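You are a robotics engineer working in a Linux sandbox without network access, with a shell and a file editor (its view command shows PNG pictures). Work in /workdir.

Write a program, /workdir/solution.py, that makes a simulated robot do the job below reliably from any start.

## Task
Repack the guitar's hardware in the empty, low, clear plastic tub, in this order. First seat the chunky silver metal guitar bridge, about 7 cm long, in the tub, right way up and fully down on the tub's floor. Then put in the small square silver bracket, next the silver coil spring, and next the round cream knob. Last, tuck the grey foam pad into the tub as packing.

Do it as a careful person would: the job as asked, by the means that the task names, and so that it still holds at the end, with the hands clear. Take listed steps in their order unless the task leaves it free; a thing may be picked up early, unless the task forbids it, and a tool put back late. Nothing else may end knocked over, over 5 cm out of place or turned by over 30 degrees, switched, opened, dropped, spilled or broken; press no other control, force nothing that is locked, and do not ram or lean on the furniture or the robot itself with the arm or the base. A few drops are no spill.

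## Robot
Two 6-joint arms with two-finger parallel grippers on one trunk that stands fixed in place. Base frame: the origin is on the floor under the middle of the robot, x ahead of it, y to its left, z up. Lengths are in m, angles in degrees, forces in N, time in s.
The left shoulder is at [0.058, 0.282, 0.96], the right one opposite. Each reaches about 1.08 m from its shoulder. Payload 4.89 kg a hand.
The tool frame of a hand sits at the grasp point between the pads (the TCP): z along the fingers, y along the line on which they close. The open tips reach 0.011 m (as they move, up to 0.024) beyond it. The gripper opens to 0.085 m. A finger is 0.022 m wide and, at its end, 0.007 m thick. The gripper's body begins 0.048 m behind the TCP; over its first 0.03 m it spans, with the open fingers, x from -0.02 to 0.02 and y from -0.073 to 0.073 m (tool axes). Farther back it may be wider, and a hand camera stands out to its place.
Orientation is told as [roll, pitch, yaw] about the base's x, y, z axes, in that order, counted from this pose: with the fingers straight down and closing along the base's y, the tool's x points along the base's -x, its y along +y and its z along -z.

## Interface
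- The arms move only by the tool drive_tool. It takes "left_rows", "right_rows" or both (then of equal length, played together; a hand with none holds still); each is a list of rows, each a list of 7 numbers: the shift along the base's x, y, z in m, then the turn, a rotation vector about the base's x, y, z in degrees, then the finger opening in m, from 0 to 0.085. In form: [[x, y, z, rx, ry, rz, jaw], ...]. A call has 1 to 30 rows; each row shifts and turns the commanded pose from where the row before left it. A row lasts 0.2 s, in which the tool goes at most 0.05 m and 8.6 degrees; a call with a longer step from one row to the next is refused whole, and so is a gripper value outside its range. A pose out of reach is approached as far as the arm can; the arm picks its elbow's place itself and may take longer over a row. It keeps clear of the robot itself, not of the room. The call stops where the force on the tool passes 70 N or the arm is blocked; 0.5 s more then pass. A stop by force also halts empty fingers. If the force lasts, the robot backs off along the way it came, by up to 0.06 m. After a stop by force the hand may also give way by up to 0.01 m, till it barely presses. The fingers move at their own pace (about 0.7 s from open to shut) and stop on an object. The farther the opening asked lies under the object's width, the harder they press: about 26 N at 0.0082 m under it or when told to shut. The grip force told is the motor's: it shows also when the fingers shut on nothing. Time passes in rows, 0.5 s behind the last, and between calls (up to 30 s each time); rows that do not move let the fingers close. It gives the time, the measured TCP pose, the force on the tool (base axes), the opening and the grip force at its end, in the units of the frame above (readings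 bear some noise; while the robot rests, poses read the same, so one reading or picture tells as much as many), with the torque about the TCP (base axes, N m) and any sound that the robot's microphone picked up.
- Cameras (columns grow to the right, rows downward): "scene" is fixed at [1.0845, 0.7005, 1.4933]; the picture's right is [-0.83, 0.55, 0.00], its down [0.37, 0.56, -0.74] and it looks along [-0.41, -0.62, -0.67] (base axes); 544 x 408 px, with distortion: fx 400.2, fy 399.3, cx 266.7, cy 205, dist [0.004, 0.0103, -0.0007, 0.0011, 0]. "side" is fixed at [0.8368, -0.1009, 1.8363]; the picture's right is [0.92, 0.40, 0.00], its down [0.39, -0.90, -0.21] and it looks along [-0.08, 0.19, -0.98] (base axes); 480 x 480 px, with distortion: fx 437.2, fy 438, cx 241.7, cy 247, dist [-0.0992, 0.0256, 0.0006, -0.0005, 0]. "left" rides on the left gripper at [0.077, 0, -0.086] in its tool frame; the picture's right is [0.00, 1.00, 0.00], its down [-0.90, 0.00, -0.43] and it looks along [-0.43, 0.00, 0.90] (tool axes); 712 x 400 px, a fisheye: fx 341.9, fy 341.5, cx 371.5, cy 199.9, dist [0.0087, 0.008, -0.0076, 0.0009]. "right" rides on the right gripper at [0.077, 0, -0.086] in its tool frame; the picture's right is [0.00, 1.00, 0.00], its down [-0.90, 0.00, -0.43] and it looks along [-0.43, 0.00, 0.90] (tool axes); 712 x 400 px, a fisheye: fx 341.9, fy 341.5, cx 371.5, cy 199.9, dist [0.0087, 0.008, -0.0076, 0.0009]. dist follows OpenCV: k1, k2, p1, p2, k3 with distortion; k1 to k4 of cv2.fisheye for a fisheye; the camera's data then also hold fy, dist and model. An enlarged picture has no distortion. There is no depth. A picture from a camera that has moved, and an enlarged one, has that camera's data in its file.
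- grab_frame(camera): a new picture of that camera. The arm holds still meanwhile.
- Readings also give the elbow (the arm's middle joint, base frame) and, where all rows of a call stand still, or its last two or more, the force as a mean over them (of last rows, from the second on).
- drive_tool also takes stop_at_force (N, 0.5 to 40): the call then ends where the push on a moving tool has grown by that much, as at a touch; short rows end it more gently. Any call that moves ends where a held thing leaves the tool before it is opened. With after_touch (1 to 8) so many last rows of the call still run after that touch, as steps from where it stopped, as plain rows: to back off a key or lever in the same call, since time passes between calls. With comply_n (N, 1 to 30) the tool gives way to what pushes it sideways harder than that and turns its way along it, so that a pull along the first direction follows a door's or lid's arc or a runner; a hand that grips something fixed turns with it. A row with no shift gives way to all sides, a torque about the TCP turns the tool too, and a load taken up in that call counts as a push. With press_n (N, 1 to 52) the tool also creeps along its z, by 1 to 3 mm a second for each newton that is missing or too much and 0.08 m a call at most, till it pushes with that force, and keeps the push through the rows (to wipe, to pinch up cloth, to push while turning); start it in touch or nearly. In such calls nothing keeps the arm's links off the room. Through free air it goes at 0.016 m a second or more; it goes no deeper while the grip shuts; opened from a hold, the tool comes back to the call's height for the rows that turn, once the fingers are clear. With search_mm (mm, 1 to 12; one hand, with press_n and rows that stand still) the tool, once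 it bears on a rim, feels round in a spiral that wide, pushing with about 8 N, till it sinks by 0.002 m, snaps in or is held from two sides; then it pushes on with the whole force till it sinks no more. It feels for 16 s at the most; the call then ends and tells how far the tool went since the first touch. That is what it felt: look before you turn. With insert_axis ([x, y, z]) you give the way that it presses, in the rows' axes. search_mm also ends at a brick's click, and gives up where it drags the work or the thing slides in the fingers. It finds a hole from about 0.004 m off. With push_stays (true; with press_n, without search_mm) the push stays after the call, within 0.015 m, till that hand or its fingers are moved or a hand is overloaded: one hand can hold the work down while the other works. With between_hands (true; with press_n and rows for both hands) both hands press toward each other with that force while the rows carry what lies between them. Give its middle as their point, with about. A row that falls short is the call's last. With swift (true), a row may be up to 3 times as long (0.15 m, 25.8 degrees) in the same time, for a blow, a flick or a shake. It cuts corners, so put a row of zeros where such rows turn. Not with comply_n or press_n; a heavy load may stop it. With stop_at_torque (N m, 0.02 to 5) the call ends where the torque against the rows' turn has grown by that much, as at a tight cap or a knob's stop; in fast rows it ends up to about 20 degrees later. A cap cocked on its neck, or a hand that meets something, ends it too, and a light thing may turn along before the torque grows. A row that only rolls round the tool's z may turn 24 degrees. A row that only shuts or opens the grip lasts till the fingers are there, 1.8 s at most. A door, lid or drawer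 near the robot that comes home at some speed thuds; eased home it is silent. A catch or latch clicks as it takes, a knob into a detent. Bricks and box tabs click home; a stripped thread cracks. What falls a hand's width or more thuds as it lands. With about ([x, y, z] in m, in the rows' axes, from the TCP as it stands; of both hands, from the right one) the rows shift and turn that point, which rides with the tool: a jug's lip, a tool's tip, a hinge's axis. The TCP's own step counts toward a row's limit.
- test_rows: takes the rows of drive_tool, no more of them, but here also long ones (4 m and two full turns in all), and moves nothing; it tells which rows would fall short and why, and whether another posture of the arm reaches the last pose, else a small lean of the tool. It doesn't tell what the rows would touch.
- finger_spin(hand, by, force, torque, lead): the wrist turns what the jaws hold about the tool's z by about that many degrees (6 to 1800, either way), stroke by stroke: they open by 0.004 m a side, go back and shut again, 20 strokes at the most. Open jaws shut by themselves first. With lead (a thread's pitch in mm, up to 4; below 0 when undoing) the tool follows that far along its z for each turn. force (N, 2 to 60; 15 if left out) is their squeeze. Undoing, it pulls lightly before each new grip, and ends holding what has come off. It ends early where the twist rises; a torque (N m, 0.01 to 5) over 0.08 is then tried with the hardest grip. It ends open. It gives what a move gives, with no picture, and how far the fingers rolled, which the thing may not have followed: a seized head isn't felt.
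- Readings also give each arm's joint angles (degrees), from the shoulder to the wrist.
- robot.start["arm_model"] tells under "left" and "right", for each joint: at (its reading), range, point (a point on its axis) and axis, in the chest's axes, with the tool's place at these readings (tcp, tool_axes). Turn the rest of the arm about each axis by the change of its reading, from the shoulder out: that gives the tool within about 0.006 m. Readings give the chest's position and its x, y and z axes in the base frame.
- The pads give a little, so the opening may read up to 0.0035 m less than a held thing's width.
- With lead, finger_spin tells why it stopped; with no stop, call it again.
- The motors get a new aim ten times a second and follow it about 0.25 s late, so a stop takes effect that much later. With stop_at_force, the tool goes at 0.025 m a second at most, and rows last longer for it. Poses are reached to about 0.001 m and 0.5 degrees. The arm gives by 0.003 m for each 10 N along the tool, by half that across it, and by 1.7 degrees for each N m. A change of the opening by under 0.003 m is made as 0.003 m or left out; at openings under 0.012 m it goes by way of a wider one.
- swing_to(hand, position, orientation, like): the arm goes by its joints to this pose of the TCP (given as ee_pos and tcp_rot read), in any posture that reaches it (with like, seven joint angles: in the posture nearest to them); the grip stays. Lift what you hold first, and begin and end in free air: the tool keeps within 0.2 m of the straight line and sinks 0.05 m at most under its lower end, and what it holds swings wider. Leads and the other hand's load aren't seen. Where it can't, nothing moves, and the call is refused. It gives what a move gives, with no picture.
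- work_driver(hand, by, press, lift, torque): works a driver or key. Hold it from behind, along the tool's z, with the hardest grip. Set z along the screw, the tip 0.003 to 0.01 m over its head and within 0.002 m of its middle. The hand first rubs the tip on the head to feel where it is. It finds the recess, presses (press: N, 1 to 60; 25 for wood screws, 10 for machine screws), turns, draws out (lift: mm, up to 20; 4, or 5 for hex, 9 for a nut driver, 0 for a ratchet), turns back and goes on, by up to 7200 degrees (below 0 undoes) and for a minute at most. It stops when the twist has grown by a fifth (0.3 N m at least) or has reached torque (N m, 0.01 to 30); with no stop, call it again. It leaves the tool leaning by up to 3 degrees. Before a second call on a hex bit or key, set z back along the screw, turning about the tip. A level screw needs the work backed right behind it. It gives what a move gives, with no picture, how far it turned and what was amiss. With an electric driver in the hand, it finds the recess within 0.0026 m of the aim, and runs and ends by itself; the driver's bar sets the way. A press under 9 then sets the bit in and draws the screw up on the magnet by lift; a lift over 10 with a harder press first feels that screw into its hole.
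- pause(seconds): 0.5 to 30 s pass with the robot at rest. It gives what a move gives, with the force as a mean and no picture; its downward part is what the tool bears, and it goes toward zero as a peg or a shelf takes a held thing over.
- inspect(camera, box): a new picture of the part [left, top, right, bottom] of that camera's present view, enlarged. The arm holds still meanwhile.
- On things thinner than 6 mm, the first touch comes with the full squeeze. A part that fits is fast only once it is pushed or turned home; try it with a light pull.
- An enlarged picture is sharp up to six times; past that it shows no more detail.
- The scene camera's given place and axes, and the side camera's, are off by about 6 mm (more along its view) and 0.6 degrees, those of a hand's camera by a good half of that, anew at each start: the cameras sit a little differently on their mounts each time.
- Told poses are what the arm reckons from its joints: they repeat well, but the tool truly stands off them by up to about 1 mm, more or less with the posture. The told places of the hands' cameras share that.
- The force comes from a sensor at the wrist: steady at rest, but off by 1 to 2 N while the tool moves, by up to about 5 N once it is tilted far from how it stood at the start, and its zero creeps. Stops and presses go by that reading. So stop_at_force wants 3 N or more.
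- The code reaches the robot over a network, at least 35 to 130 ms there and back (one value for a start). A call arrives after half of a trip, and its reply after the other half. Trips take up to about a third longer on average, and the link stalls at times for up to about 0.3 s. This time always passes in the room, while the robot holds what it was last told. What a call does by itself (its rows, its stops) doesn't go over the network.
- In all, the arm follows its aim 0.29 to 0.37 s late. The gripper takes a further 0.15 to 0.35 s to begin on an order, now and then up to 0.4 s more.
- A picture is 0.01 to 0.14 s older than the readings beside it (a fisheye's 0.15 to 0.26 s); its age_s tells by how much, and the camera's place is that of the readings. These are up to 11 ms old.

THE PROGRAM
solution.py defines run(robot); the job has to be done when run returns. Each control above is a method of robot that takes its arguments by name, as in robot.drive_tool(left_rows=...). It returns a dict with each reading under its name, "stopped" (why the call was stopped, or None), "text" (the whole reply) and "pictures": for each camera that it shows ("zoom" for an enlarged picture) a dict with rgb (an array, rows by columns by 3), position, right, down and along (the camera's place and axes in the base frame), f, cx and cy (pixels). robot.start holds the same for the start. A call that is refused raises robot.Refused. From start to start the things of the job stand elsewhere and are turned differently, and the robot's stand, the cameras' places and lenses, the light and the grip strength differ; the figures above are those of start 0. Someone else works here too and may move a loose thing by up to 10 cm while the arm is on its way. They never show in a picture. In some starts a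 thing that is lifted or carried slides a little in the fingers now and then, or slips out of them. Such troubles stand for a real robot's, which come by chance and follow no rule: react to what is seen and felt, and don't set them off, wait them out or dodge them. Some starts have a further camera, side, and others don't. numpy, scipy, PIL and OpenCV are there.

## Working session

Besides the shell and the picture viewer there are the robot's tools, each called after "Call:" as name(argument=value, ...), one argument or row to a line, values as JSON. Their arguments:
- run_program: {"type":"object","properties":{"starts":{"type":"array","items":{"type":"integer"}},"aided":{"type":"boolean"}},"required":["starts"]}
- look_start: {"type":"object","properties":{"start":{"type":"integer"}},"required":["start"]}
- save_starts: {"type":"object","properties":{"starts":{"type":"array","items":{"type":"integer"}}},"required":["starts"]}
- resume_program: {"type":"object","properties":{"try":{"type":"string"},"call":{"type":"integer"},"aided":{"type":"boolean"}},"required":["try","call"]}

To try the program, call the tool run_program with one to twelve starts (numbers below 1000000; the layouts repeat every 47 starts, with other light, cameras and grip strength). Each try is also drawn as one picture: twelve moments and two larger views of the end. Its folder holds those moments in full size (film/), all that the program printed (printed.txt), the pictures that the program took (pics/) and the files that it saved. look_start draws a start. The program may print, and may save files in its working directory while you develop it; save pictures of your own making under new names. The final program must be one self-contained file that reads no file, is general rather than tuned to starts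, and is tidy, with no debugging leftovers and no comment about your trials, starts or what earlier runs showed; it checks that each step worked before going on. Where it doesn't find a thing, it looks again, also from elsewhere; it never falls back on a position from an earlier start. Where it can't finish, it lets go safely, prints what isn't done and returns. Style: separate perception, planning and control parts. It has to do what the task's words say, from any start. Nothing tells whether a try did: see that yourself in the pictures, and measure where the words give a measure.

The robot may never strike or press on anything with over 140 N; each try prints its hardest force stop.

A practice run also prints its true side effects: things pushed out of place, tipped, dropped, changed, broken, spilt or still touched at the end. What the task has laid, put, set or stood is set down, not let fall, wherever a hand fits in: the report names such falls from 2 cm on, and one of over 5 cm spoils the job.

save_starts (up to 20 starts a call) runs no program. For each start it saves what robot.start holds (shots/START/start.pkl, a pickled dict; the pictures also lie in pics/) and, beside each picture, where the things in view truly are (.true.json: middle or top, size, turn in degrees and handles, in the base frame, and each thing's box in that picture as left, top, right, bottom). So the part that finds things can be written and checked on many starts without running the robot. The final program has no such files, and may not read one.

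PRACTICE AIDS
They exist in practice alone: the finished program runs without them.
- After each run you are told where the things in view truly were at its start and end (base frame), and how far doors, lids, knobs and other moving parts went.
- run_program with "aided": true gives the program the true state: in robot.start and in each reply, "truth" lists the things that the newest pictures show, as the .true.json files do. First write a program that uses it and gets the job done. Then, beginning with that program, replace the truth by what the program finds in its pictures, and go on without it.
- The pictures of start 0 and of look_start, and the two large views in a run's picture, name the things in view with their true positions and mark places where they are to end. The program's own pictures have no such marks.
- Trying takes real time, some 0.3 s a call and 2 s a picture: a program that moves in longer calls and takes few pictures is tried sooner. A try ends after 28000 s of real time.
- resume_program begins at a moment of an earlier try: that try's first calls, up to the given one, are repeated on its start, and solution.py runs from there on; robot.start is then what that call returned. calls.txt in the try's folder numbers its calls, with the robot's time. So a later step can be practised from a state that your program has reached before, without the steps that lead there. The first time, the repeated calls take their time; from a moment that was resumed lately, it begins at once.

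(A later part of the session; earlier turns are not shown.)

Call:
run_program(
  starts=[2,7,11,1,14,27,29,34,38,5,8,9],
  aided=true,
)

```text
start 2: the program ran to its end; ended at 256 s after 125 calls; force stops 0; side effects: none; picture: runs/011_start2/film.png
truly, at the start (base frame, m): guitar bridge middle [1.034, -0.05, 0.811], turned 138.0 degrees; clear hardware tub top [0.94, 0.162, 0.803], turned -178.0 degrees; jack bracket middle [0.794, 0.032, 0.802], turned 15.0 degrees; clear hardware tub middle [0.94, 0.162, 0.824], turned 178.0 degrees; tremolo spring middle [0.958, 0.246, 0.804], turned 42.0 degrees; control knob middle [0.953, 0.399, 0.806], turned 173.0 degrees; grey foam cleaning pad middle [0.93, 0.337, 0.814]
truly, at the end (base frame, m): guitar bridge middle [0.939, 0.161, 0.815], turned -179.0 degrees; clear hardware tub top [0.94, 0.162, 0.803], turned -178.0 degrees; jack bracket middle [0.911, 0.164, 0.818], turned 0.0 degrees; clear hardware tub middle [0.94, 0.162, 0.824], turned 178.0 degrees; tremolo spring middle [0.941, 0.185, 0.808], turned -1.0 degrees; control knob middle [0.908, 0.165, 0.825], turned 170.0 degrees; grey foam cleaning pad middle [0.953, 0.168, 0.832]
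truly, parts that move: third tuning peg turns from 0 (shut) to 360 (open) degrees: 0 at the start, 0 to 0 on the way, 0 at the end; control plate tone knob turns from 0 (shut) to 300 (open) degrees: 0 at the start, 0 to 0 on the way, 0 at the end; third string post turns from 0 (shut) to 360 (open) degrees: 0 at the start, 0 to 0 on the way, 0 at the end; second tuning peg turns from 0 (shut) to 360 (open) degrees: 0 at the start, 0 to 0 on the way, 0 at the end; second string post turns from 0 (shut) to 360 (open) degrees: 0 at the start, 0 to 0 on the way, 0 at the end; first tuning peg turns from 0 (shut) to 360 (open) degrees: 0 at the start, 0 to 0 on the way, 0 at the end; sixth tuning peg turns from 0 (shut) to 360 (open) degrees: -0 at the start, -0 to -0 on the way, -0 at the end; fifth tuning peg turns from 0 (shut) to 360 (open) degrees: -0 at the start, -0 to -0 on the way, -0 at the end
bridge: the bridge lies elsewhere than planned | bridge: the bridge lies elsewhere than planned | All five things are in the tub. real 770 sim 256

start 7: the program ran to its end; ended at 265 s after 120 calls; force stops 0; side effects: none; picture: runs/011_start7/film.png
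truly, at the start (base frame, m): guitar bridge middle [0.846, -0.27, 0.811], turned 0.0 degrees; clear hardware tub top [0.922, -0.089, 0.803], turned 178.0 degrees; jack bracket middle [0.917, 0.004, 0.802], turned 6.0 degrees; clear hardware tub middle [0.922, -0.089, 0.824], turned 174.0 degrees; tremolo spring middle [1.005, -0.112, 0.804], turned -82.0 degrees; control knob middle [0.801, 0.221, 0.806], turned -70.0 degrees; grey foam cleaning pad middle [0.824, 0.0, 0.814]; nine volt battery middle [0.915, -0.342, 0.808], turned -90.0 degrees
truly, at the end (base frame, m): guitar bridge middle [0.896, -0.083, 0.815], turned -13.0 degrees; clear hardware tub top [0.896, -0.088, 0.803], turned 177.0 degrees; jack bracket middle [0.868, -0.081, 0.819], turned 80.0 degrees; clear hardware tub middle [0.896, -0.088, 0.824], turned 173.0 degrees; tremolo spring middle [0.892, -0.112, 0.808], turned -8.0 degrees; control knob middle [0.863, -0.085, 0.827], turned -69.0 degrees; grey foam cleaning pad middle [0.907, -0.093, 0.832]
truly, parts that move: ink pad lid turns from 0 (shut) to 115 (open) degrees: -0 at the start, -0 to -0 on the way, -0 at the end; third tuning peg turns from 0 (shut) to 360 (open) degrees: 0 at the start, 0 to 0 on the way, 0 at the end; second tuning peg turns from 0 (shut) to 360 (open) degrees: 0 at the start, 0 to 0 on the way, 0 at the end; control plate tone knob turns from 0 (shut) to 300 (open) degrees: 0 at the start, 0 to 0 on the way, 0 at the end; control plate volume knob turns from 0 (shut) to 300 (open) degrees: 0 at the start, 0 to 0 on the way, 0 at the end; first tuning peg turns from 0 (shut) to 360 (open) degrees: 0 at the start, 0 to 0 on the way, 0 at the end; third string post turns from 0 (shut) to 360 (open) degrees: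 0 at the start, 0 to 0 on the way, 0 at the end; second string post turns from 0 (shut) to 360 (open) degrees: 0 at the start, 0 to 0 on the way, 0 at the end
All five things are in the tub. real 770 sim 265

start 11: the program ran to its end; ended at 259 s after 134 calls; force stops 0; side effects: none; picture: runs/011_start11/film.png
truly, at the start (base frame, m): guitar bridge middle [0.802, -0.179, 0.811], turned 53.0 degrees; clear hardware tub top [0.948, -0.154, 0.803], turned 140.0 degrees; jack bracket middle [0.769, -0.001, 0.802], turned -2.0 degrees; clear hardware tub middle [0.948, -0.154, 0.824], turned 136.0 degrees; tremolo spring middle [0.939, 0.078, 0.804], turned -5.0 degrees; control knob middle [0.888, -0.248, 0.806], turned -87.0 degrees; grey foam cleaning pad middle [0.876, 0.248, 0.814]; nine volt battery middle [0.865, -0.448, 0.808], turned -90.0 degrees; rubber stamp middle [1.05, -0.46, 0.839], turned -90.0 degrees
truly, at the end (base frame, m): guitar bridge middle [0.951, -0.153, 0.815], turned -46.0 degrees; clear hardware tub top [0.948, -0.154, 0.803], turned 140.0 degrees; jack bracket middle [0.925, -0.136, 0.818], turned -45.0 degrees; clear hardware tub middle [0.948, -0.154, 0.824], turned 136.0 degrees; tremolo spring middle [0.926, -0.171, 0.808], turned -48.0 degrees; control knob middle [0.925, -0.131, 0.825], turned -136.0 degrees; grey foam cleaning pad middle [0.952, -0.167, 0.832]; nine volt battery middle [0.865, -0.448, 0.808], turned -90.0 degrees
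truly, parts that move: ink pad lid turns from 0 (shut) to 115 (open) degrees: -0 at the start, -0 to -0 on the way, -0 at the end; control plate tone knob turns from 0 (shut) to 300 (open) degrees: 0 at the start, 0 to 0 on the way, 0 at the end; control plate volume knob turns from 0 (shut) to 300 (open) degrees: 0 at the start, 0 to 0 on the way, 0 at the end; third tuning peg turns from 0 (shut) to 360 (open) degrees: 0 at the start, 0 to 0 on the way, 0 at the end; second tuning peg turns from 0 (shut) to 360 (open) degrees: 0 at the start, 0 to 0 on the way, 0 at the end; first tuning peg turns from 0 (shut) to 360 (open) degrees: 0 at the start, 0 to 0 on the way, 0 at the end; sixth tuning peg turns from 0 (shut) to 360 (open) degrees: -0 at the start, -0 to -0 on the way, -0 at the end; fifth tuning peg turns from 0 (shut) to 360 (open) degrees: -0 at the start, -0 to -0 on the way, -0 at the end
Stopped, as the pad is nowhere to be seen. Not packed: pad. real 765 sim 259

start 1: the program ran to its end; ended at 242 s after 115 calls; force stops 0; side effects: none; picture: runs/011_start1/film.png
truly, at the start (base frame, m): guitar bridge middle [0.894, -0.383, 0.811], turned -132.0 degrees; clear hardware tub top [0.913, -0.239, 0.803], turned 3.0 degrees; jack bracket middle [0.821, -0.398, 0.802], turned 12.0 degrees; clear hardware tub middle [0.913, -0.239, 0.824], turned -1.0 degrees; tremolo spring middle [1.025, -0.287, 0.804], turned -124.0 degrees; control knob middle [1.018, -0.207, 0.806], turned -134.0 degrees; grey foam cleaning pad middle [0.912, 0.129, 0.814]
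truly, at the end (base frame, m): guitar bridge middle [0.913, -0.241, 0.815], turned 176.0 degrees; clear hardware tub top [0.913, -0.239, 0.803], turned 3.0 degrees; jack bracket middle [0.941, -0.24, 0.818], turned -4.0 degrees; clear hardware tub middle [0.913, -0.239, 0.824], turned -1.0 degrees; tremolo spring middle [0.913, -0.265, 0.808], turned -2.0 degrees; control knob middle [0.945, -0.238, 0.825], turned -150.0 degrees; grey foam cleaning pad middle [0.9, -0.233, 0.832]
truly, parts that move: ink pad lid turns from 0 (shut) to 115 (open) degrees: -0 at the start, -0 to -0 on the way, -0 at the end; control plate volume knob turns from 0 (shut) to 300 (open) degrees: 0 at the start, 0 to 0 on the way, 0 at the end; control plate tone knob turns from 0 (shut) to 300 (open) degrees: 0 at the start, 0 to 0 on the way, 0 at the end; third tuning peg turns from 0 (shut) to 360 (open) degrees: 0 at the start, 0 to 0 on the way, 0 at the end; second tuning peg turns from 0 (shut) to 360 (open) degrees: 0 at the start, 0 to 0 on the way, 0 at the end; third string post turns from 0 (shut) to 360 (open) degrees: 0 at the start, 0 to 0 on the way, 0 at the end; first tuning peg turns from 0 (shut) to 360 (open) degrees: 0 at the start, 0 to 0 on the way, 0 at the end; second string post turns from 0 (shut) to 360 (open) degrees: 0 at the start, 0 to 0 on the way, 0 at the end
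pad: the pad lies elsewhere than planned | pad: the pad slipped out | All five things are in the tub. real 772 sim 242

start 14: the program ran to its end; ended at 230 s after 107 calls; force stops 0; side effects: none; picture: runs/011_start14/film.png
truly, at the start (base frame, m): guitar bridge middle [0.775, -0.092, 0.811], turned 25.0 degrees; clear hardware tub top [0.953, 0.016, 0.803], turned -48.0 degrees; jack bracket middle [0.929, -0.088, 0.802], turned 60.0 degrees; clear hardware tub middle [0.953, 0.016, 0.824], turned -52.0 degrees; tremolo spring middle [0.954, 0.195, 0.804], turned 83.0 degrees; control knob middle [0.929, 0.261, 0.806], turned -125.0 degrees; grey foam cleaning pad middle [0.847, 0.324, 0.814]
truly, at the end (base frame, m): guitar bridge middle [0.955, 0.02, 0.815], turned -56.0 degrees; clear hardware tub top [0.953, 0.018, 0.803], turned -49.0 degrees; jack bracket middle [0.948, 0.025, 0.819], turned 32.0 degrees; clear hardware tub middle [0.953, 0.018, 0.824], turned -53.0 degrees; tremolo spring middle [0.936, -0.001, 0.808], turned 122.0 degrees; control knob middle [0.936, 0.041, 0.823], turned 172.0 degrees; grey foam cleaning pad middle [0.959, 0.004, 0.834]
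truly, parts that move: third tuning peg turns from 0 (shut) to 360 (open) degrees: 0 at the start, 0 to 0 on the way, 0 at the end; second tuning peg turns from 0 (shut) to 360 (open) degrees: 0 at the start, 0 to 0 on the way, 0 at the end; first tuning peg turns from 0 (shut) to 360 (open) degrees: 0 at the start, 0 to 0 on the way, 0 at the end; control plate tone knob turns from 0 (shut) to 300 (open) degrees: 0 at the start, 0 to 0 on the way, 0 at the end; third string post turns from 0 (shut) to 360 (open) degrees: 0 at the start, 0 to 0 on the way, 0 at the end; sixth string post turns from 0 (shut) to 360 (open) degrees: -0 at the start, -0 to -0 on the way, -0 at the end; sixth tuning peg turns from 0 (shut) to 360 (open) degrees: -0 at the start, -0 to -0 on the way, -0 at the end; fifth tuning peg turns from 0 (shut) to 360 (open) degrees: -0 at the start, -0 to -0 on the way, -0 at the end
All five things are in the tub. real 711 sim 230

start 27: the program ran to its end; ended at 256 s after 129 calls; force stops 0; side effects: none; picture: runs/011_start27/film.png
truly, at the start (base frame, m): guitar bridge middle [0.982, -0.137, 0.811], turned 102.0 degrees; clear hardware tub top [0.902, -0.006, 0.803], turned 39.0 degrees; jack bracket middle [0.773, 0.005, 0.802], turned 176.0 degrees; clear hardware tub middle [0.902, -0.006, 0.824], turned 35.0 degrees; tremolo spring middle [0.89, 0.162, 0.804], turned -117.0 degrees; control knob middle [0.797, -0.059, 0.806], turned -149.0 degrees; grey foam cleaning pad middle [0.85, 0.327, 0.814]
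truly, at the end (base frame, m): guitar bridge middle [0.852, 0.037, 0.815], turned 45.0 degrees; clear hardware tub top [0.852, 0.037, 0.803], turned 44.0 degrees; jack bracket middle [0.874, 0.056, 0.818], turned -137.0 degrees; clear hardware tub middle [0.852, 0.037, 0.824], turned 40.0 degrees; tremolo spring middle [0.867, 0.014, 0.808], turned -147.0 degrees; control knob middle [0.877, 0.056, 0.826], turned -104.0 degrees; grey foam cleaning pad middle [0.847, 0.023, 0.832]
truly, parts that move: control plate tone knob turns from 0 (shut) to 300 (open) degrees: 0 at the start, 0 to 0 on the way, 0 at the end; third tuning peg turns from 0 (shut) to 360 (open) degrees: 0 at the start, 0 to 0 on the way, 0 at the end; second tuning peg turns from 0 (shut) to 360 (open) degrees: 0 at the start, 0 to 0 on the way, 0 at the end; first tuning peg turns from 0 (shut) to 360 (open) degrees: 0 at the start, 0 to 0 on the way, 0 at the end; third string post turns from 0 (shut) to 360 (open) degrees: 0 at the start, 0 to 0 on the way, 0 at the end; sixth tuning peg turns from 0 (shut) to 360 (open) degrees: -0 at the start, -0 to -0 on the way, -0 at the end; fifth tuning peg turns from 0 (shut) to 360 (open) degrees: -0 at the start, -0 to -0 on the way, -0 at the end; fourth tuning peg turns from 0 (shut) to 360 (open) degrees: -0 at the start, -0 to -0 on the way, -0 at the end
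bridge: the bridge slipped out | bridge: the bridge slipped out | All five things are in the tub. real 742 sim 256

start 29: the program ran to its end; ended at 224 s after 104 calls; force stops 0; side effects: none; picture: runs/011_start29/film.png
truly, at the start (base frame, m): guitar bridge middle [0.888, -0.17, 0.811], turned -60.0 degrees; clear hardware tub top [0.826, -0.049, 0.803], turned -18.0 degrees; jack bracket middle [0.924, -0.094, 0.802], turned -49.0 degrees; clear hardware tub middle [0.826, -0.049, 0.824], turned -22.0 degrees; tremolo spring middle [1.045, 0.037, 0.804], turned 79.0 degrees; control knob middle [0.977, 0.178, 0.806], turned 33.0 degrees; grey foam cleaning pad middle [0.847, 0.174, 0.814]
truly, at the end (base frame, m): guitar bridge middle [0.828, -0.045, 0.815], turned -17.0 degrees; clear hardware tub top [0.826, -0.049, 0.803], turned -17.0 degrees; jack bracket middle [0.849, -0.055, 0.819], turned -19.0 degrees; clear hardware tub middle [0.826, -0.049, 0.824], turned -21.0 degrees; tremolo spring middle [0.818, -0.073, 0.808], turned -20.0 degrees; control knob middle [0.855, -0.058, 0.827], turned 24.0 degrees; grey foam cleaning pad middle [0.812, -0.047, 0.833]
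truly, parts that move: third tuning peg turns from 0 (shut) to 360 (open) degrees: 0 at the start, 0 to 0 on the way, 0 at the end; third string post turns from 0 (shut) to 360 (open) degrees: 0 at the start, 0 to 0 on the way, 0 at the end; second tuning peg turns from 0 (shut) to 360 (open) degrees: 0 at the start, 0 to 0 on the way, 0 at the end; sixth string post turns from 0 (shut) to 360 (open) degrees: -0 at the start, -0 to -0 on the way, -0 at the end; second string post turns from 0 (shut) to 360 (open) degrees: 0 at the start, 0 to 0 on the way, 0 at the end; first tuning peg turns from 0 (shut) to 360 (open) degrees: 0 at the start, 0 to 0 on the way, 0 at the end; first string post turns from 0 (shut) to 360 (open) degrees: 0 at the start, 0 to 0 on the way, 0 at the end
All five things are in the tub. real 655 sim 224

start 34: the program ran to its end; ended at 295 s after 142 calls; force stops 0; side effects: none; picture: runs/011_start34/film.png
truly, at the start (base frame, m): guitar bridge middle [0.793, -0.171, 0.811], turned -88.0 degrees; clear hardware tub top [1.024, -0.08, 0.803], turned 101.0 degrees; jack bracket middle [0.818, -0.252, 0.802], turned 174.0 degrees; clear hardware tub middle [1.024, -0.08, 0.824], turned 97.0 degrees; tremolo spring middle [0.965, -0.26, 0.804], turned -112.0 degrees; control knob middle [0.818, 0.143, 0.806], turned -66.0 degrees; grey foam cleaning pad middle [1.03, 0.151, 0.814]
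truly, at the end (base frame, m): guitar bridge middle [1.018, -0.081, 0.815], turned -106.0 degrees; clear hardware tub top [1.021, -0.08, 0.803], turned 102.0 degrees; jack bracket middle [1.003, -0.097, 0.819], turned -169.0 degrees; clear hardware tub middle [1.021, -0.08, 0.824], turned 98.0 degrees; tremolo spring middle [1.023, -0.102, 0.821], turned -106.0 degrees; control knob middle [1.002, -0.117, 0.827], turned -17.0 degrees; grey foam cleaning pad middle [1.013, -0.069, 0.836]
truly, parts that move: control plate tone knob turns from 0 (shut) to 300 (open) degrees: 0 at the start, 0 to 0 on the way, 0 at the end; control plate volume knob turns from 0 (shut) to 300 (open) degrees: 0 at the start, 0 to 0 on the way, 0 at the end; ink pad lid turns from 0 (shut) to 115 (open) degrees: -0 at the start, -0 to -0 on the way, -0 at the end; third tuning peg turns from 0 (shut) to 360 (open) degrees: 0 at the start, 0 to 0 on the way, 0 at the end; second tuning peg turns from 0 (shut) to 360 (open) degrees: 0 at the start, 0 to 0 on the way, 0 at the end; first tuning peg turns from 0 (shut) to 360 (open) degrees: 0 at the start, 0 to 0 on the way, 0 at the end; sixth tuning peg turns from 0 (shut) to 360 (open) degrees: -0 at the start, -0 to -0 on the way, -0 at the end; fifth tuning peg turns from 0 (shut) to 360 (open) degrees: -0 at the start, -0 to -0 on the way, -0 at the end
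knob: the fingers missed the knob | knob: the knob lies elsewhere than planned | knob: the knob lies elsewhere than planned | knob: the knob lies elsewhere than planned | knob: the knob lies elsewhere than planned | All five things are in the tub. real 893 sim 295

start 38: the program ran to its end; ended at 302 s after 151 calls; force stops 0; side effects: none; picture: runs/011_start38/film.png
truly, at the start (base frame, m): guitar bridge middle [1.011, -0.174, 0.811], turned 91.0 degrees; clear hardware tub top [0.954, 0.011, 0.803], turned 158.0 degrees; jack bracket middle [0.858, -0.022, 0.802], turned 78.0 degrees; clear hardware tub middle [0.954, 0.011, 0.824], turned 154.0 degrees; tremolo spring middle [0.819, -0.1, 0.804], turned -94.0 degrees; control knob middle [0.824, 0.079, 0.806], turned 112.0 degrees; grey foam cleaning pad middle [0.812, 0.197, 0.814]
truly, at the end (base frame, m): guitar bridge middle [0.952, 0.008, 0.815], turned 159.0 degrees; clear hardware tub top [0.954, 0.011, 0.803], turned 158.0 degrees; jack bracket middle [0.927, 0.025, 0.818], turned 68.0 degrees; clear hardware tub middle [0.954, 0.011, 0.824], turned 154.0 degrees; tremolo spring middle [0.942, -0.015, 0.808], turned -23.0 degrees; control knob middle [0.927, 0.027, 0.826], turned 109.0 degrees; grey foam cleaning pad middle [0.966, 0.01, 0.832]
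truly, parts that move: third tuning peg turns from 0 (shut) to 360 (open) degrees: 0 at the start, 0 to 0 on the way, 0 at the end; second tuning peg turns from 0 (shut) to 360 (open) degrees: 0 at the start, 0 to 0 on the way, 0 at the end; first tuning peg turns from 0 (shut) to 360 (open) degrees: 0 at the start, 0 to 0 on the way, 0 at the end; sixth tuning peg turns from 0 (shut) to 360 (open) degrees: -0 at the start, -0 to -0 on the way, -0 at the end; fifth tuning peg turns from 0 (shut) to 360 (open) degrees: -0 at the start, -0 to -0 on the way, -0 at the end; third string post turns from 0 (shut) to 360 (open) degrees: 0 at the start, 0 to 0 on the way, 0 at the end; second string post turns from 0 (shut) to 360 (open) degrees: 0 at the start, 0 to 0 on the way, 0 at the end; sixth string post turns from 0 (shut) to 360 (open) degrees: -0 at the start, -0 to -0 on the way, -0 at the end
Stopped, as the pad is nowhere to be seen. Not packed: pad. real 881 sim 302

start 5: the program ran to its end; ended at 285 s after 146 calls; force stops 0; side effects: none; picture: runs/011_start5/film.png
truly, at the start (base frame, m): guitar bridge middle [0.942, -0.378, 0.811], turned -145.0 degrees; clear hardware tub top [0.84, -0.24, 0.803], turned -76.0 degrees; jack bracket middle [1.011, -0.289, 0.802], turned -19.0 degrees; clear hardware tub middle [0.84, -0.24, 0.824], turned -80.0 degrees; tremolo spring middle [0.958, -0.262, 0.804], turned 163.0 degrees; control knob middle [1.016, -0.046, 0.806], turned 139.0 degrees; grey foam cleaning pad middle [0.833, 0.166, 0.814]; nine volt battery middle [0.915, -0.469, 0.808], turned -90.0 degrees
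truly, at the end (base frame, m): guitar bridge middle [0.837, -0.238, 0.815], turned 104.0 degrees; clear hardware tub top [0.838, -0.239, 0.803], turned -74.0 degrees; clear hardware tub middle [0.838, -0.239, 0.824], turned -78.0 degrees; control knob middle [0.836, -0.206, 0.826], turned 63.0 degrees; grey foam cleaning pad middle [0.847, -0.251, 0.832]
truly, parts that move: ink pad lid turns from 0 (shut) to 115 (open) degrees: -0 at the start, -0 to -0 on the way, -0 at the end; control plate volume knob turns from 0 (shut) to 300 (open) degrees: 0 at the start, 0 to 0 on the way, 0 at the end; third tuning peg turns from 0 (shut) to 360 (open) degrees: 0 at the start, 0 to 0 on the way, 0 at the end; second tuning peg turns from 0 (shut) to 360 (open) degrees: 0 at the start, 0 to 0 on the way, 0 at the end; control plate tone knob turns from 0 (shut) to 300 (open) degrees: 0 at the start, 0 to 0 on the way, 0 at the end; first tuning peg turns from 0 (shut) to 360 (open) degrees: 0 at the start, 0 to 0 on the way, 0 at the end
bridge: the bridge slipped out | Stopped, as the pad is nowhere to be seen. Not packed: pad. real 837 sim 285

start 8: the program ran to its end; ended at 311 s after 158 calls; force stops 0; side effects: none; picture: runs/011_start8/film.png
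truly, at the start (base frame, m): guitar bridge middle [0.863, -0.274, 0.811], turned -79.0 degrees; clear hardware tub top [0.92, -0.084, 0.803], turned 94.0 degrees; jack bracket middle [0.768, -0.323, 0.802], turned 96.0 degrees; clear hardware tub middle [0.92, -0.084, 0.824], turned 90.0 degrees; tremolo spring middle [0.745, 0.151, 0.804], turned 118.0 degrees; control knob middle [0.802, 0.282, 0.806], turned 17.0 degrees; grey foam cleaning pad middle [0.906, 0.327, 0.814]; nine volt battery middle [0.881, -0.352, 0.808], turned -90.0 degrees
truly, at the end (base frame, m): guitar bridge middle [0.921, -0.081, 0.815], turned 90.0 degrees; clear hardware tub top [0.919, -0.087, 0.803], turned 94.0 degrees; clear hardware tub middle [0.919, -0.087, 0.824], turned 90.0 degrees; tremolo spring middle [0.897, -0.086, 0.808], turned 88.0 degrees; control knob middle [0.929, -0.118, 0.823], turned 35.0 degrees; grey foam cleaning pad middle [0.927, -0.073, 0.834]; nine volt battery middle [0.881, -0.352, 0.808], turned -90.0 degrees
truly, parts that move: control plate tone knob turns from 0 (shut) to 300 (open) degrees: 0 at the start, 0 to 0 on the way, 0 at the end; control plate volume knob turns from 0 (shut) to 300 (open) degrees: 0 at the start, 0 to 0 on the way, 0 at the end; third tuning peg turns from 0 (shut) to 360 (open) degrees: 0 at the start, 0 to 0 on the way, 0 at the end; second tuning peg turns from 0 (shut) to 360 (open) degrees: 0 at the start, 0 to 0 on the way, 0 at the end; ink pad lid turns from 0 (shut) to 115 (open) degrees: -0 at the start, -0 to -0 on the way, -0 at the end; third string post turns from 0 (shut) to 360 (open) degrees: 0 at the start, 0 to 0 on the way, 0 at the end; first tuning peg turns from 0 (shut) to 360 (open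) degrees: 0 at the start, 0 to 0 on the way, 0 at the end; second string post turns from 0 (shut) to 360 (open) degrees: 0 at the start, 0 to 0 on the way, 0 at the end
bridge: the bridge lies elsewhere than planned | pad: the pad is not where it was | Stopped, as the pad is nowhere to be seen. Not packed: pad. real 1035 sim 311

start 9: the program ran to its end; ended at 284 s after 127 calls; force stops 0; side effects: none; picture: runs/011_start9/film.png
truly, at the start (base frame, m): guitar bridge middle [0.946, -0.229, 0.811], turned 138.0 degrees; clear hardware tub top [0.758, -0.145, 0.803], turned -20.0 degrees; jack bracket middle [0.819, -0.404, 0.802], turned 103.0 degrees; clear hardware tub middle [0.758, -0.145, 0.824], turned -24.0 degrees; tremolo spring middle [0.774, 0.117, 0.804], turned -105.0 degrees; control knob middle [0.738, -0.256, 0.806], turned 130.0 degrees; grey foam cleaning pad middle [0.769, 0.22, 0.814]
truly, at the end (base frame, m): guitar bridge middle [0.757, -0.146, 0.815], turned 159.0 degrees; clear hardware tub top [0.758, -0.145, 0.803], turned -20.0 degrees; jack bracket middle [0.732, -0.134, 0.818], turned 159.0 degrees; clear hardware tub middle [0.758, -0.145, 0.824], turned -24.0 degrees; tremolo spring middle [0.767, -0.126, 0.808], turned 156.0 degrees; control knob middle [0.73, -0.132, 0.826], turned 118.0 degrees; grey foam cleaning pad middle [0.772, -0.146, 0.832]; nine volt battery middle [0.815, -0.478, 0.808], turned -90.0 degrees
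truly, parts that move: control plate tone knob turns from 0 (shut) to 300 (open) degrees: 0 at the start, 0 to 0 on the way, 0 at the end; control plate volume knob turns from 0 (shut) to 300 (open) degrees: 0 at the start, 0 to 0 on the way, 0 at the end; ink pad lid turns from 0 (shut) to 115 (open) degrees: -0 at the start, -0 to -0 on the way, -0 at the end; third tuning peg turns from 0 (shut) to 360 (open) degrees: 0 at the start, 0 to 0 on the way, 0 at the end; second tuning peg turns from 0 (shut) to 360 (open) degrees: 0 at the start, 0 to 0 on the way, 0 at the end; third string post turns from 0 (shut) to 360 (open) degrees: 0 at the start, 0 to 0 on the way, 0 at the end; first tuning peg turns from 0 (shut) to 360 (open) degrees: 0 at the start, 0 to 0 on the way, 0 at the end; sixth string post turns from 0 (shut) to 360 (open) degrees: -0 at the start, -0 to -0 on the way, -0 at the end
bridge: the bridge slipped out | bridge: the bridge slipped out | All five things are in the tub. real 806 sim 284
```

```bash
cd /workdir/runs && for s in 2 7 11 1 14 27 29 34 38 5 8 9; do echo -n "$s: "; grep -A6 '^tuck' 011_start$s/trace.txt | grep -B1 'lower ->' | sed 's/stopped in row.*//; s/.*->\( \[\)/\1/' | tr '\n' ' ' | tr -s ' '; echo; done; for s in 27 5 9 1; do echo "== $s"; grep -B7 -A9 'slipped out' 011_start$s/trace.txt | cut -c1-150 | sed 's/^  *//' | grep -v 'inspect' | head -34; done
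```

```text
2:  [947.8 166.6 862.1] w0.0 g19.0 f[-0.8, 0.0, 5.1] lower -> 0.0032 
7:  [905.2 -88.6 861.1] w0.0 g18.6 f[0.1, -0.2, 4.6] lower -> 0.0029 
11:  [ 937.7 -152.3 859.1] w0.0 g21.6 f[-0.4, 0.7, 2.4] lower -> 0.0001 
1:  [ 904.8 -235. 864.3] w0.0 g16.1 f[-0.7, 0.4, 3.2] lower -> 0.0061 
14:  [949.3 14.7 864. ] w0.0 g13.4 f[-0.5, 0.5, 2.5] lower -> 0.0028 
27:  [847.4 30.2 862.8] w0.0 g17.9 f[-0.3, -0.1, 3.6] lower -> 0.0046 
29:  [818. -47.8 863.6] w0.0 g16.9 f[-0.2, -0.2, 2.8] lower -> 0.0054 
34:  [1006.5 -77.2 866.9] w0.0 g17.7 f[-0.9, -1.9, 3.1] lower -> 0.0053 
38:  [953.2 13.7 862.1] w0.0 g16.3 f[0.4, -0.1, 4.0] lower -> 0.0015 
5:  [ 833.4 -235.9 862.1] w0.0 g26.0 f[0.1, -0.9, 3.2] lower -> 0.0005 
8:  [912.9 -74. 861.9] w0.0 g18.5 f[-0.4, -0.1, 3.9] lower -> 0.0012 
9:  [ 766.3 -147.5 861.3] w0.0 g23.5 f[-0.2, -0.2, 4.7] lower -> 0.0031 
== 27
#11 t24 r 4r d[3 4 0] j85 -> [ 978.6 -138.2  878.6] w85.1 g0.0 f[0.1, -1.0, 0.7]  
#12 t28 r 16r d[  0   0 -55] j85 F4 -> [ 978.8 -138.4  822.7] w85.1 g0.1 f[0.4, -0.7, 1.3]  
lower -> -0.0005
#13 t30 r 3r d[0 0 0] j60 -> [ 978.8 -138.5  822.8] w71.3 g27.8 f[0.3, -1.0, 1.5]  
close_on -> True
#14 t32 r 8r d[ 0  0 57] j60 -> [ 979.  -138.2  879.8] w59.9 g0.0 f[0.6, -0.4, 0.8] stopped in row 8 (right hand): the held thing left the tool;
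#15 t33 r 2r d[0 0 0] j60 -> [ 979.  -138.2  879.7] w59.9 g0.0 f[0.9, -0.2, 0.8]  
bridge: the bridge slipped out
#16 t34 r 4r d[0 0 8] j60 -> [ 979.2 -138.4  887.9] w60.5 g0.0 f[0.0, -0.5, -0.1]  
account_for(right)
#17 t36 r 3r d[0 0 0] j85 -> [ 979.2 -138.4  887.9] w85.1 g0.0 f[0.0, -0.5, 0.0]  
look_closely -> (bridge[ 970.4 -137.1  800. ] y85 t0.0 s0.96 [err [ 0.4 -0.1 -0.2] yaw 0.3 @18], .)
pack(bridge)
take(Pick(right bridge[ 970.4 -137.1  800. ] y85 t0.0 s0.96 [err [ 0.4 -0.1 -0.2] yaw 0.3 @18] w34 lean35 c5))
#19 t44 r 17r d[-9 -7 -6] j85 -> [ 969.5 -145.5  880.8] w85.1 g0.1 f[-0.2, 0.9, 1.5]  
--
lower -> -0.0000
#24 t53 r 3r d[0 0 0] j22 -> [ 969.5 -143.5  828. ] w34.0 g27.5 f[0.2, 0.5, 2.1]  
close_on -> True
#25 t56 r 8r d[ 0  0 56] j22 -> [ 969.6 -143.4  883.5] w34.0 g27.9 f[-1.1, 0.6, -0.8]  
put_in(right, Drop(at [898.  -9. 803.] y35 fall6 c8))
#26 t57 r 15r d[-78 130   1] j22 -> [942.5 -98.5 885.4] w22.0 g0.1 f[-0.2, -0.4, 1.6] stopped in row 5 (right hand): the held thing left the too
#27 t58 r 2r d[0 0 0] j22 -> [942.5 -98.4 885.3] w22.0 g0.0 f[-0.1, 0.0, 1.3]  
bridge: the bridge slipped out
#28 t60 r 4r d[0 0 7] j22 -> [942.5 -98.3 892.7] w22.3 g0.1 f[-0.1, -0.3, 1.1]  
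account_for(right)
#29 t62 r 3r d[0 0 0] j85 -> [942.5 -98.3 892.7] w84.8 g0.1 f[-0.2, 0.1, 1.2]  
look_closely -> (bridge[ 963.7 -116.8  800. ] y79 t0.0 s0.97 [err [ 0.7  0.2 -0.2] yaw -0.5 @30], .)
pack(bridge)
take(Pick(right bridge[ 963.7 -116.8  800. ] y79 t0.0 s0.97 [err [ 0.7  0.2 -0.2] yaw -0.5 @30] w34 lean25 c4))
#31 t67 r 7r d[ 20 -26 -12] j85 -> [ 962.2 -123.8  881.1] w84.8 g0.0 f[0.0, 0.3, 1.4]  
== 5
#11 t27 r 4r d[3 1 0] j48 -> [ 941.7 -378.1  876.3] w48.4 g0.0 f[0.0, -0.1, 0.0]  
#12 t30 r 14r d[  0   1 -47] j48 F4 -> [ 941.9 -377.5  829.1] w48.0 g0.2 f[0.3, -0.5, 0.8]  
lower -> -0.0003
#13 t32 r 3r d[0 0 0] j22 -> [ 941.9 -377.4  829.3] w34.1 g36.0 f[0.3, -0.4, 0.8]  
close_on -> True
#14 t34 r 8r d[ 0  0 56] j22 -> [ 941.9 -377.3  880.3] w22.3 g0.1 f[0.7, 0.1, -0.1] stopped in row 5 (right hand): the held thing left the tool;
#15 t35 r 2r d[0 0 0] j22 -> [ 942.  -377.3  880. ] w22.3 g0.2 f[0.6, -0.1, 0.1]  
bridge: the bridge slipped out
#16 t36 r 4r d[ 0  0 10] j22 -> [ 941.8 -377.6  890.3] w22.3 g0.0 f[0.5, -0.6, 0.3]  
account_for(right)
#17 t38 r 3r d[0 0 0] j85 -> [ 941.8 -377.6  890.3] w85.3 g0.0 f[0.5, -0.5, 0.4]  
look_closely -> (bridge[ 940.8 -379.   800. ] y-145 t0.0 s0.98 [err [-0.2  0.  -0.2] yaw -0.2 @18], .)
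pack(bridge)
take(Pick(right bridge[ 940.8 -379.   800. ] y-145 t0.0 s0.98 [err [-0.2  0.  -0.2] yaw -0.2 @18] w34 lean0 c0))
#19 t43 r 6r d[ -1  -1 -13] j85 -> [ 941.6 -378.8  877.3] w85.3 g0.1 f[0.2, -0.3, 0.3]  
== 9
#11 t29 r 4r d[1 1 0] j48 -> [ 944.  -228.1  878.2] w48.5 g0.1 f[0.4, 0.1, -0.3]  
#12 t33 r 14r d[  0   0 -48] j48 F4 -> [ 943.5 -227.6  829.6] w47.9 g0.0 f[0.4, -0.6, 0.2]  
lower -> -0.0001
#13 t35 r 3r d[0 0 0] j22 -> [ 943.5 -227.6  829.8] w34.0 g33.0 f[0.6, -0.7, 0.5]  
close_on -> True
#14 t36 r 8r d[ 0  0 56] j22 -> [ 943.4 -227.9  885.2] w22.4 g0.1 f[-0.2, 0.2, 0.4] stopped in row 6 (right hand): the held thing left the tool;
#15 t37 r 2r d[0 0 0] j22 -> [ 943.4 -227.9  885.1] w22.4 g0.0 f[-0.2, -0.2, -0.1]  
bridge: the bridge slipped out
#16 t39 r 4r d[0 0 6] j22 -> [ 943.5 -227.9  891.5] w22.4 g0.0 f[0.4, -0.5, -0.6]  
account_for(right)
#17 t41 r 3r d[0 0 0] j85 -> [ 943.5 -228.   891.4] w85.2 g0.0 f[0.6, -0.6, -1.0]  
look_closely -> (bridge[ 937.4 -244.4  800. ] y120 t0.0 s0.97 [err [-0.6  0.6 -0.2] yaw 0.0 @18], .)
pack(bridge)
take(Pick(right bridge[ 937.4 -244.4  800. ] y120 t0.0 s0.97 [err [-0.6  0.6 -0.2] yaw 0.0 @18] w34 lean5 c1))
#19 t47 r 8r d[ -7 -15 -13] j85 -> [ 937.  -242.9  877.6] w85.2 g0.0 f[0.7, 0.0, 0.4]  
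--
#21 t50 r 3r d[0 0 0] j48 -> [ 937.  -242.9  877.6] w48.5 g0.0 f[0.7, 0.2, 0.6]  
#22 t53 r 14r d[  0   0 -48] j48 F4 -> [ 936.6 -243.1  829.5] w47.9 g0.1 f[0.2, -0.4, 0.0]  
lower -> -0.0002
#23 t55 r 3r d[0 0 0] j22 -> [ 936.6 -243.1  829.6] w34.0 g32.5 f[0.4, -0.9, 0.4]  
close_on -> True
#24 t57 r 8r d[ 0  0 56] j22 -> [ 936.9 -242.7  885.3] w21.9 g0.0 f[0.2, -0.6, -0.4] stopped in row 6 (right hand): the held thing left the tool
#25 t58 r 2r d[0 0 0] j22 -> [ 936.7 -242.7  884.9] w21.9 g0.0 f[0.0, -0.4, -0.7]  
bridge: the bridge slipped out
#26 t60 r 4r d[0 0 6] j22 -> [ 936.9 -242.9  890.9] w21.9 g0.1 f[0.6, -0.7, -0.1]  
account_for(right)
#27 t62 r 3r d[0 0 0] j85 -> [ 936.9 -242.9  890.9] w85.2 g0.0 f[0.8, -0.7, -0.2]  
look_closely -> (bridge[ 937.4 -243.5  800. ] y113 t0.0 s0.97 [err [-0.6  0.5 -0.2] yaw -0.3 @28], .)
pack(bridge)
take(Pick(right bridge[ 937.4 -243.5  800. ] y113 t0.0 s0.97 [err [-0.6  0.5 -0.2] yaw -0.3 @28] w34 lean0 c1))
#29 t67 r 7r d[  0  -1 -14] j85 -> [ 937.  -243.8  877.7] w85.2 g0.2 f[-0.2, -0.1, 0.1]  
== 1
#85 t176 r 3r d[0 0 0] j74 -> [909.  124.2 881.2] w73.3 g0.1 f[-0.7, -1.2, -0.9]  
#86 t178 r 4r d[ 0 -2  0] j74 -> [909.6 122.5 881.3] w73.3 g0.2 f[-1.0, -0.8, -1.6]  
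#87 t181 r 13r d[  0   0 -44] j74 F4 -> [909.7 122.4 837. ] w73.3 g0.0 f[-0.4, -1.3, -1.4]  
lower -> 0.0002
#88 t183 r 3r d[0 0 0] j44 -> [909.6 122.1 837.5] w44.5 g2.8 f[-1.2, -1.7, 0.2]  
close_on -> True
#89 t186 r 8r d[ 0  0 55] j44 -> [909.3 122.7 892.5] w43.9 g1.0 f[-0.1, -1.4, -1.6]  
pad: the pad slipped out
account_for(right)
#90 t187 r 3r d[0 0 0] j85 -> [909.3 122.7 892.4] w85.1 g0.1 f[-0.4, -1.6, -1.4]  
look_closely -> (pad[908.1 120.2 800. ] y-14 t0.0 s0.90 [err [-0.9 -0.8  0. ] yaw -14.4 @91], .)
pack(pad)
take(Pick(right pad[908.1 120.2 800. ] y-14 t0.0 s0.90 [err [-0.9 -0.8  0. ] yaw -14.4 @91] w39 lean40 c6))
#92 t194 r 18r d[ -9  -1 -11] j85 -> [900.2 122.6 881.7] w85.1 g0.0 f[1.1, 0.6, -1.0]  
look_closely -> (pad[906.9 122.5 800. ] y-14 t0.0 s0.86 [err [-2.1  1.5  0. ] yaw -13.6 @93], .)
```

```bash
cd /workdir/runs && for s in 2 7 11 1 14 27 29 34 38 5 8 9; do echo -n "$s: "; sed -n '/^pack(pad)/,$p' 011_start$s/trace.txt | grep -E ' j(23|43|44) ' | sed 's/.* w\([0-9.]*\) g\([0-9.]*\).*/\1:\2/' | tr '\n' ' '; echo; done; for s in 2 34 8 27; do echo "== $s"; grep -v '^      #' 011_start$s/trace.txt | grep -B3 -E '^[a-z]+: ' | grep -v slipped| cut -c1-150 | head -32; done
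```

```text
2: 24.4:4.6 24.4:4.1 24.4:4.0 24.4:3.8 23.1:0.0 
7: 23.4:4.6 23.4:4.0 23.4:4.2 23.4:4.5 22.4:0.1 
11: 22.9:4.2 22.6:3.8 22.6:3.6 22.6:3.5 23.7:0.0 
1: 44.5:2.8 43.9:1.0 24.8:3.2 24.5:3.5 24.5:2.8 24.5:2.5 22.3:0.0 
14: 24.8:3.9 24.8:3.5 24.8:3.3 24.8:3.5 22.8:0.1 
27: 24.8:4.3 24.5:4.2 24.5:3.8 24.5:3.8 23.6:0.0 
29: 24.9:4.5 24.9:3.5 24.9:4.1 24.9:3.9 22.8:0.1 
34: 44.7:4.0 44.1:2.6 44.1:1.9 44.7:3.1 43.5:0.0 43.5:0.1 24.9:4.4 24.9:3.8 24.3:4.0 24.3:3.9 22.5:0.1 
38: 24.3:4.2 24.3:4.0 24.3:3.3 24.3:3.2 23.1:0.1 
5: 22.9:3.9 22.3:3.6 22.3:3.9 22.3:3.5 22.3:0.0 
8: 24.4:3.4 24.4:2.8 24.4:3.0 24.4:2.9 24.4:3.1 23.5:0.0 
9: 23.1:5.1 23.1:4.0 23.1:4.3 23.1:4.6 23.1:0.0 
== 2
relay(left)
take(Pick(right bridge[1029.2  -52.5  800. ] y138 t0.0 s0.97 [err [-4.8 -2.5 -0.2] yaw -0.1 @7] w72 lean40 c9))
  look_closely -> (bridge[1034.2  -50.2  800. ] y139 t0.0 s0.91 [err [ 0.2 -0.2 -0.2] yaw 0.7 @11], .)
bridge: the bridge lies elsewhere than planned
--
pack(bridge)
take(Pick(left bridge[871.9 -13.6 800. ] y150 t0.0 s0.90 [err [ 0.9 -0.6 -0.2] yaw 1.4 @24] w34 lean10 c1))
  look_closely -> (bridge[830.4 -45.1 800. ] y144 t0.0 s0.93 [err [ 0.4  1.9 -0.2] yaw 0.1 @27], .)
bridge: the bridge lies elsewhere than planned
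== 34
  look_closely -> (knob[819.3 144.3 800. ] y16 t0.0 s0.95 [err [1.3 1.3 0.1] yaw 81.7 @64], .)
  lower -> -0.0007
  close_on -> False
knob: the fingers missed the knob
--
pack(knob)
take(Pick(right knob[840.1  71.7 800. ] y21 t0.0 s0.94 [err [ 1.1 -0.3  0.1] yaw -88.8 @74] w24 lean35 c4))
  look_closely -> (knob[840.3  73.  800. ] y9 t0.0 s0.94 [err [1.3 1.  0.1] yaw 79.2 @76], .)
knob: the knob lies elsewhere than planned
pack(knob)
take(Pick(right knob[840.3  73.  800. ] y24 t0.0 s0.94 [err [1.3 1.  0.1] yaw -85.8 @76] w24 lean35 c4))
  look_closely -> (knob[840.2  73.2 800. ] y12 t0.0 s0.95 [err [1.2 1.2 0.1] yaw 81.9 @78], .)
knob: the knob lies elsewhere than planned
pack(knob)
take(Pick(right knob[840.2  73.2 800. ] y27 t0.0 s0.95 [err [1.2 1.2 0.1] yaw -83.1 @78] w24 lean35 c4))
  look_closely -> (knob[840.6  73.3 800. ] y14 t0.0 s0.94 [err [1.6 1.3 0.1] yaw 84.0 @80], .)
knob: the knob lies elsewhere than planned
pack(knob)
take(Pick(right knob[840.6  73.3 800. ] y29 t0.0 s0.94 [err [1.6 1.3 0.1] yaw -81.0 @80] w24 lean35 c4))
  look_closely -> (knob[840.1  73.4 800. ] y17 t0.0 s0.94 [err [1.1 1.4 0.1] yaw 86.5 @82], .)
knob: the knob lies elsewhere than planned
== 8
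pack(bridge)
take(Pick(right bridge[ 858.3 -273.3  800. ] y-79 t0.0 s0.97 [err [-4.7  0.7 -0.2] yaw -0.2 @5] w34 lean15 c2))
  look_closely -> (bridge[ 922.4 -214.5  800. ] y-76 t0.0 s0.97 [err [-0.6  2.5 -0.2] yaw 0.3 @10], .)
bridge: the bridge lies elsewhere than planned
--
  _search -> pad[ 892.6 -338.4  800. ] y-90 t0.0 s0.76 [err [ -34.4 -265.4   -4.2] yaw -89.7 @120]
take(Pick(right pad[ 892.6 -338.4  800. ] y-90 t0.0 s0.76 [err [ -34.4 -265.4   -4.2] yaw -89.7 @120] w28 lean25 c3))
  look_closely -> (None, None)
pad: the pad is not where it was
== 27
  look_closely -> (bridge[ 982.  -137.9  800. ] y102 t0.0 s0.94 [err [ 0.  -0.9 -0.2] yaw -0.2 @10], .)
  lower -> -0.0005
  close_on -> True
--
  lower -> -0.0000
  close_on -> True
put_in(right, Drop(at [898.  -9. 803.] y35 fall6 c8))
```

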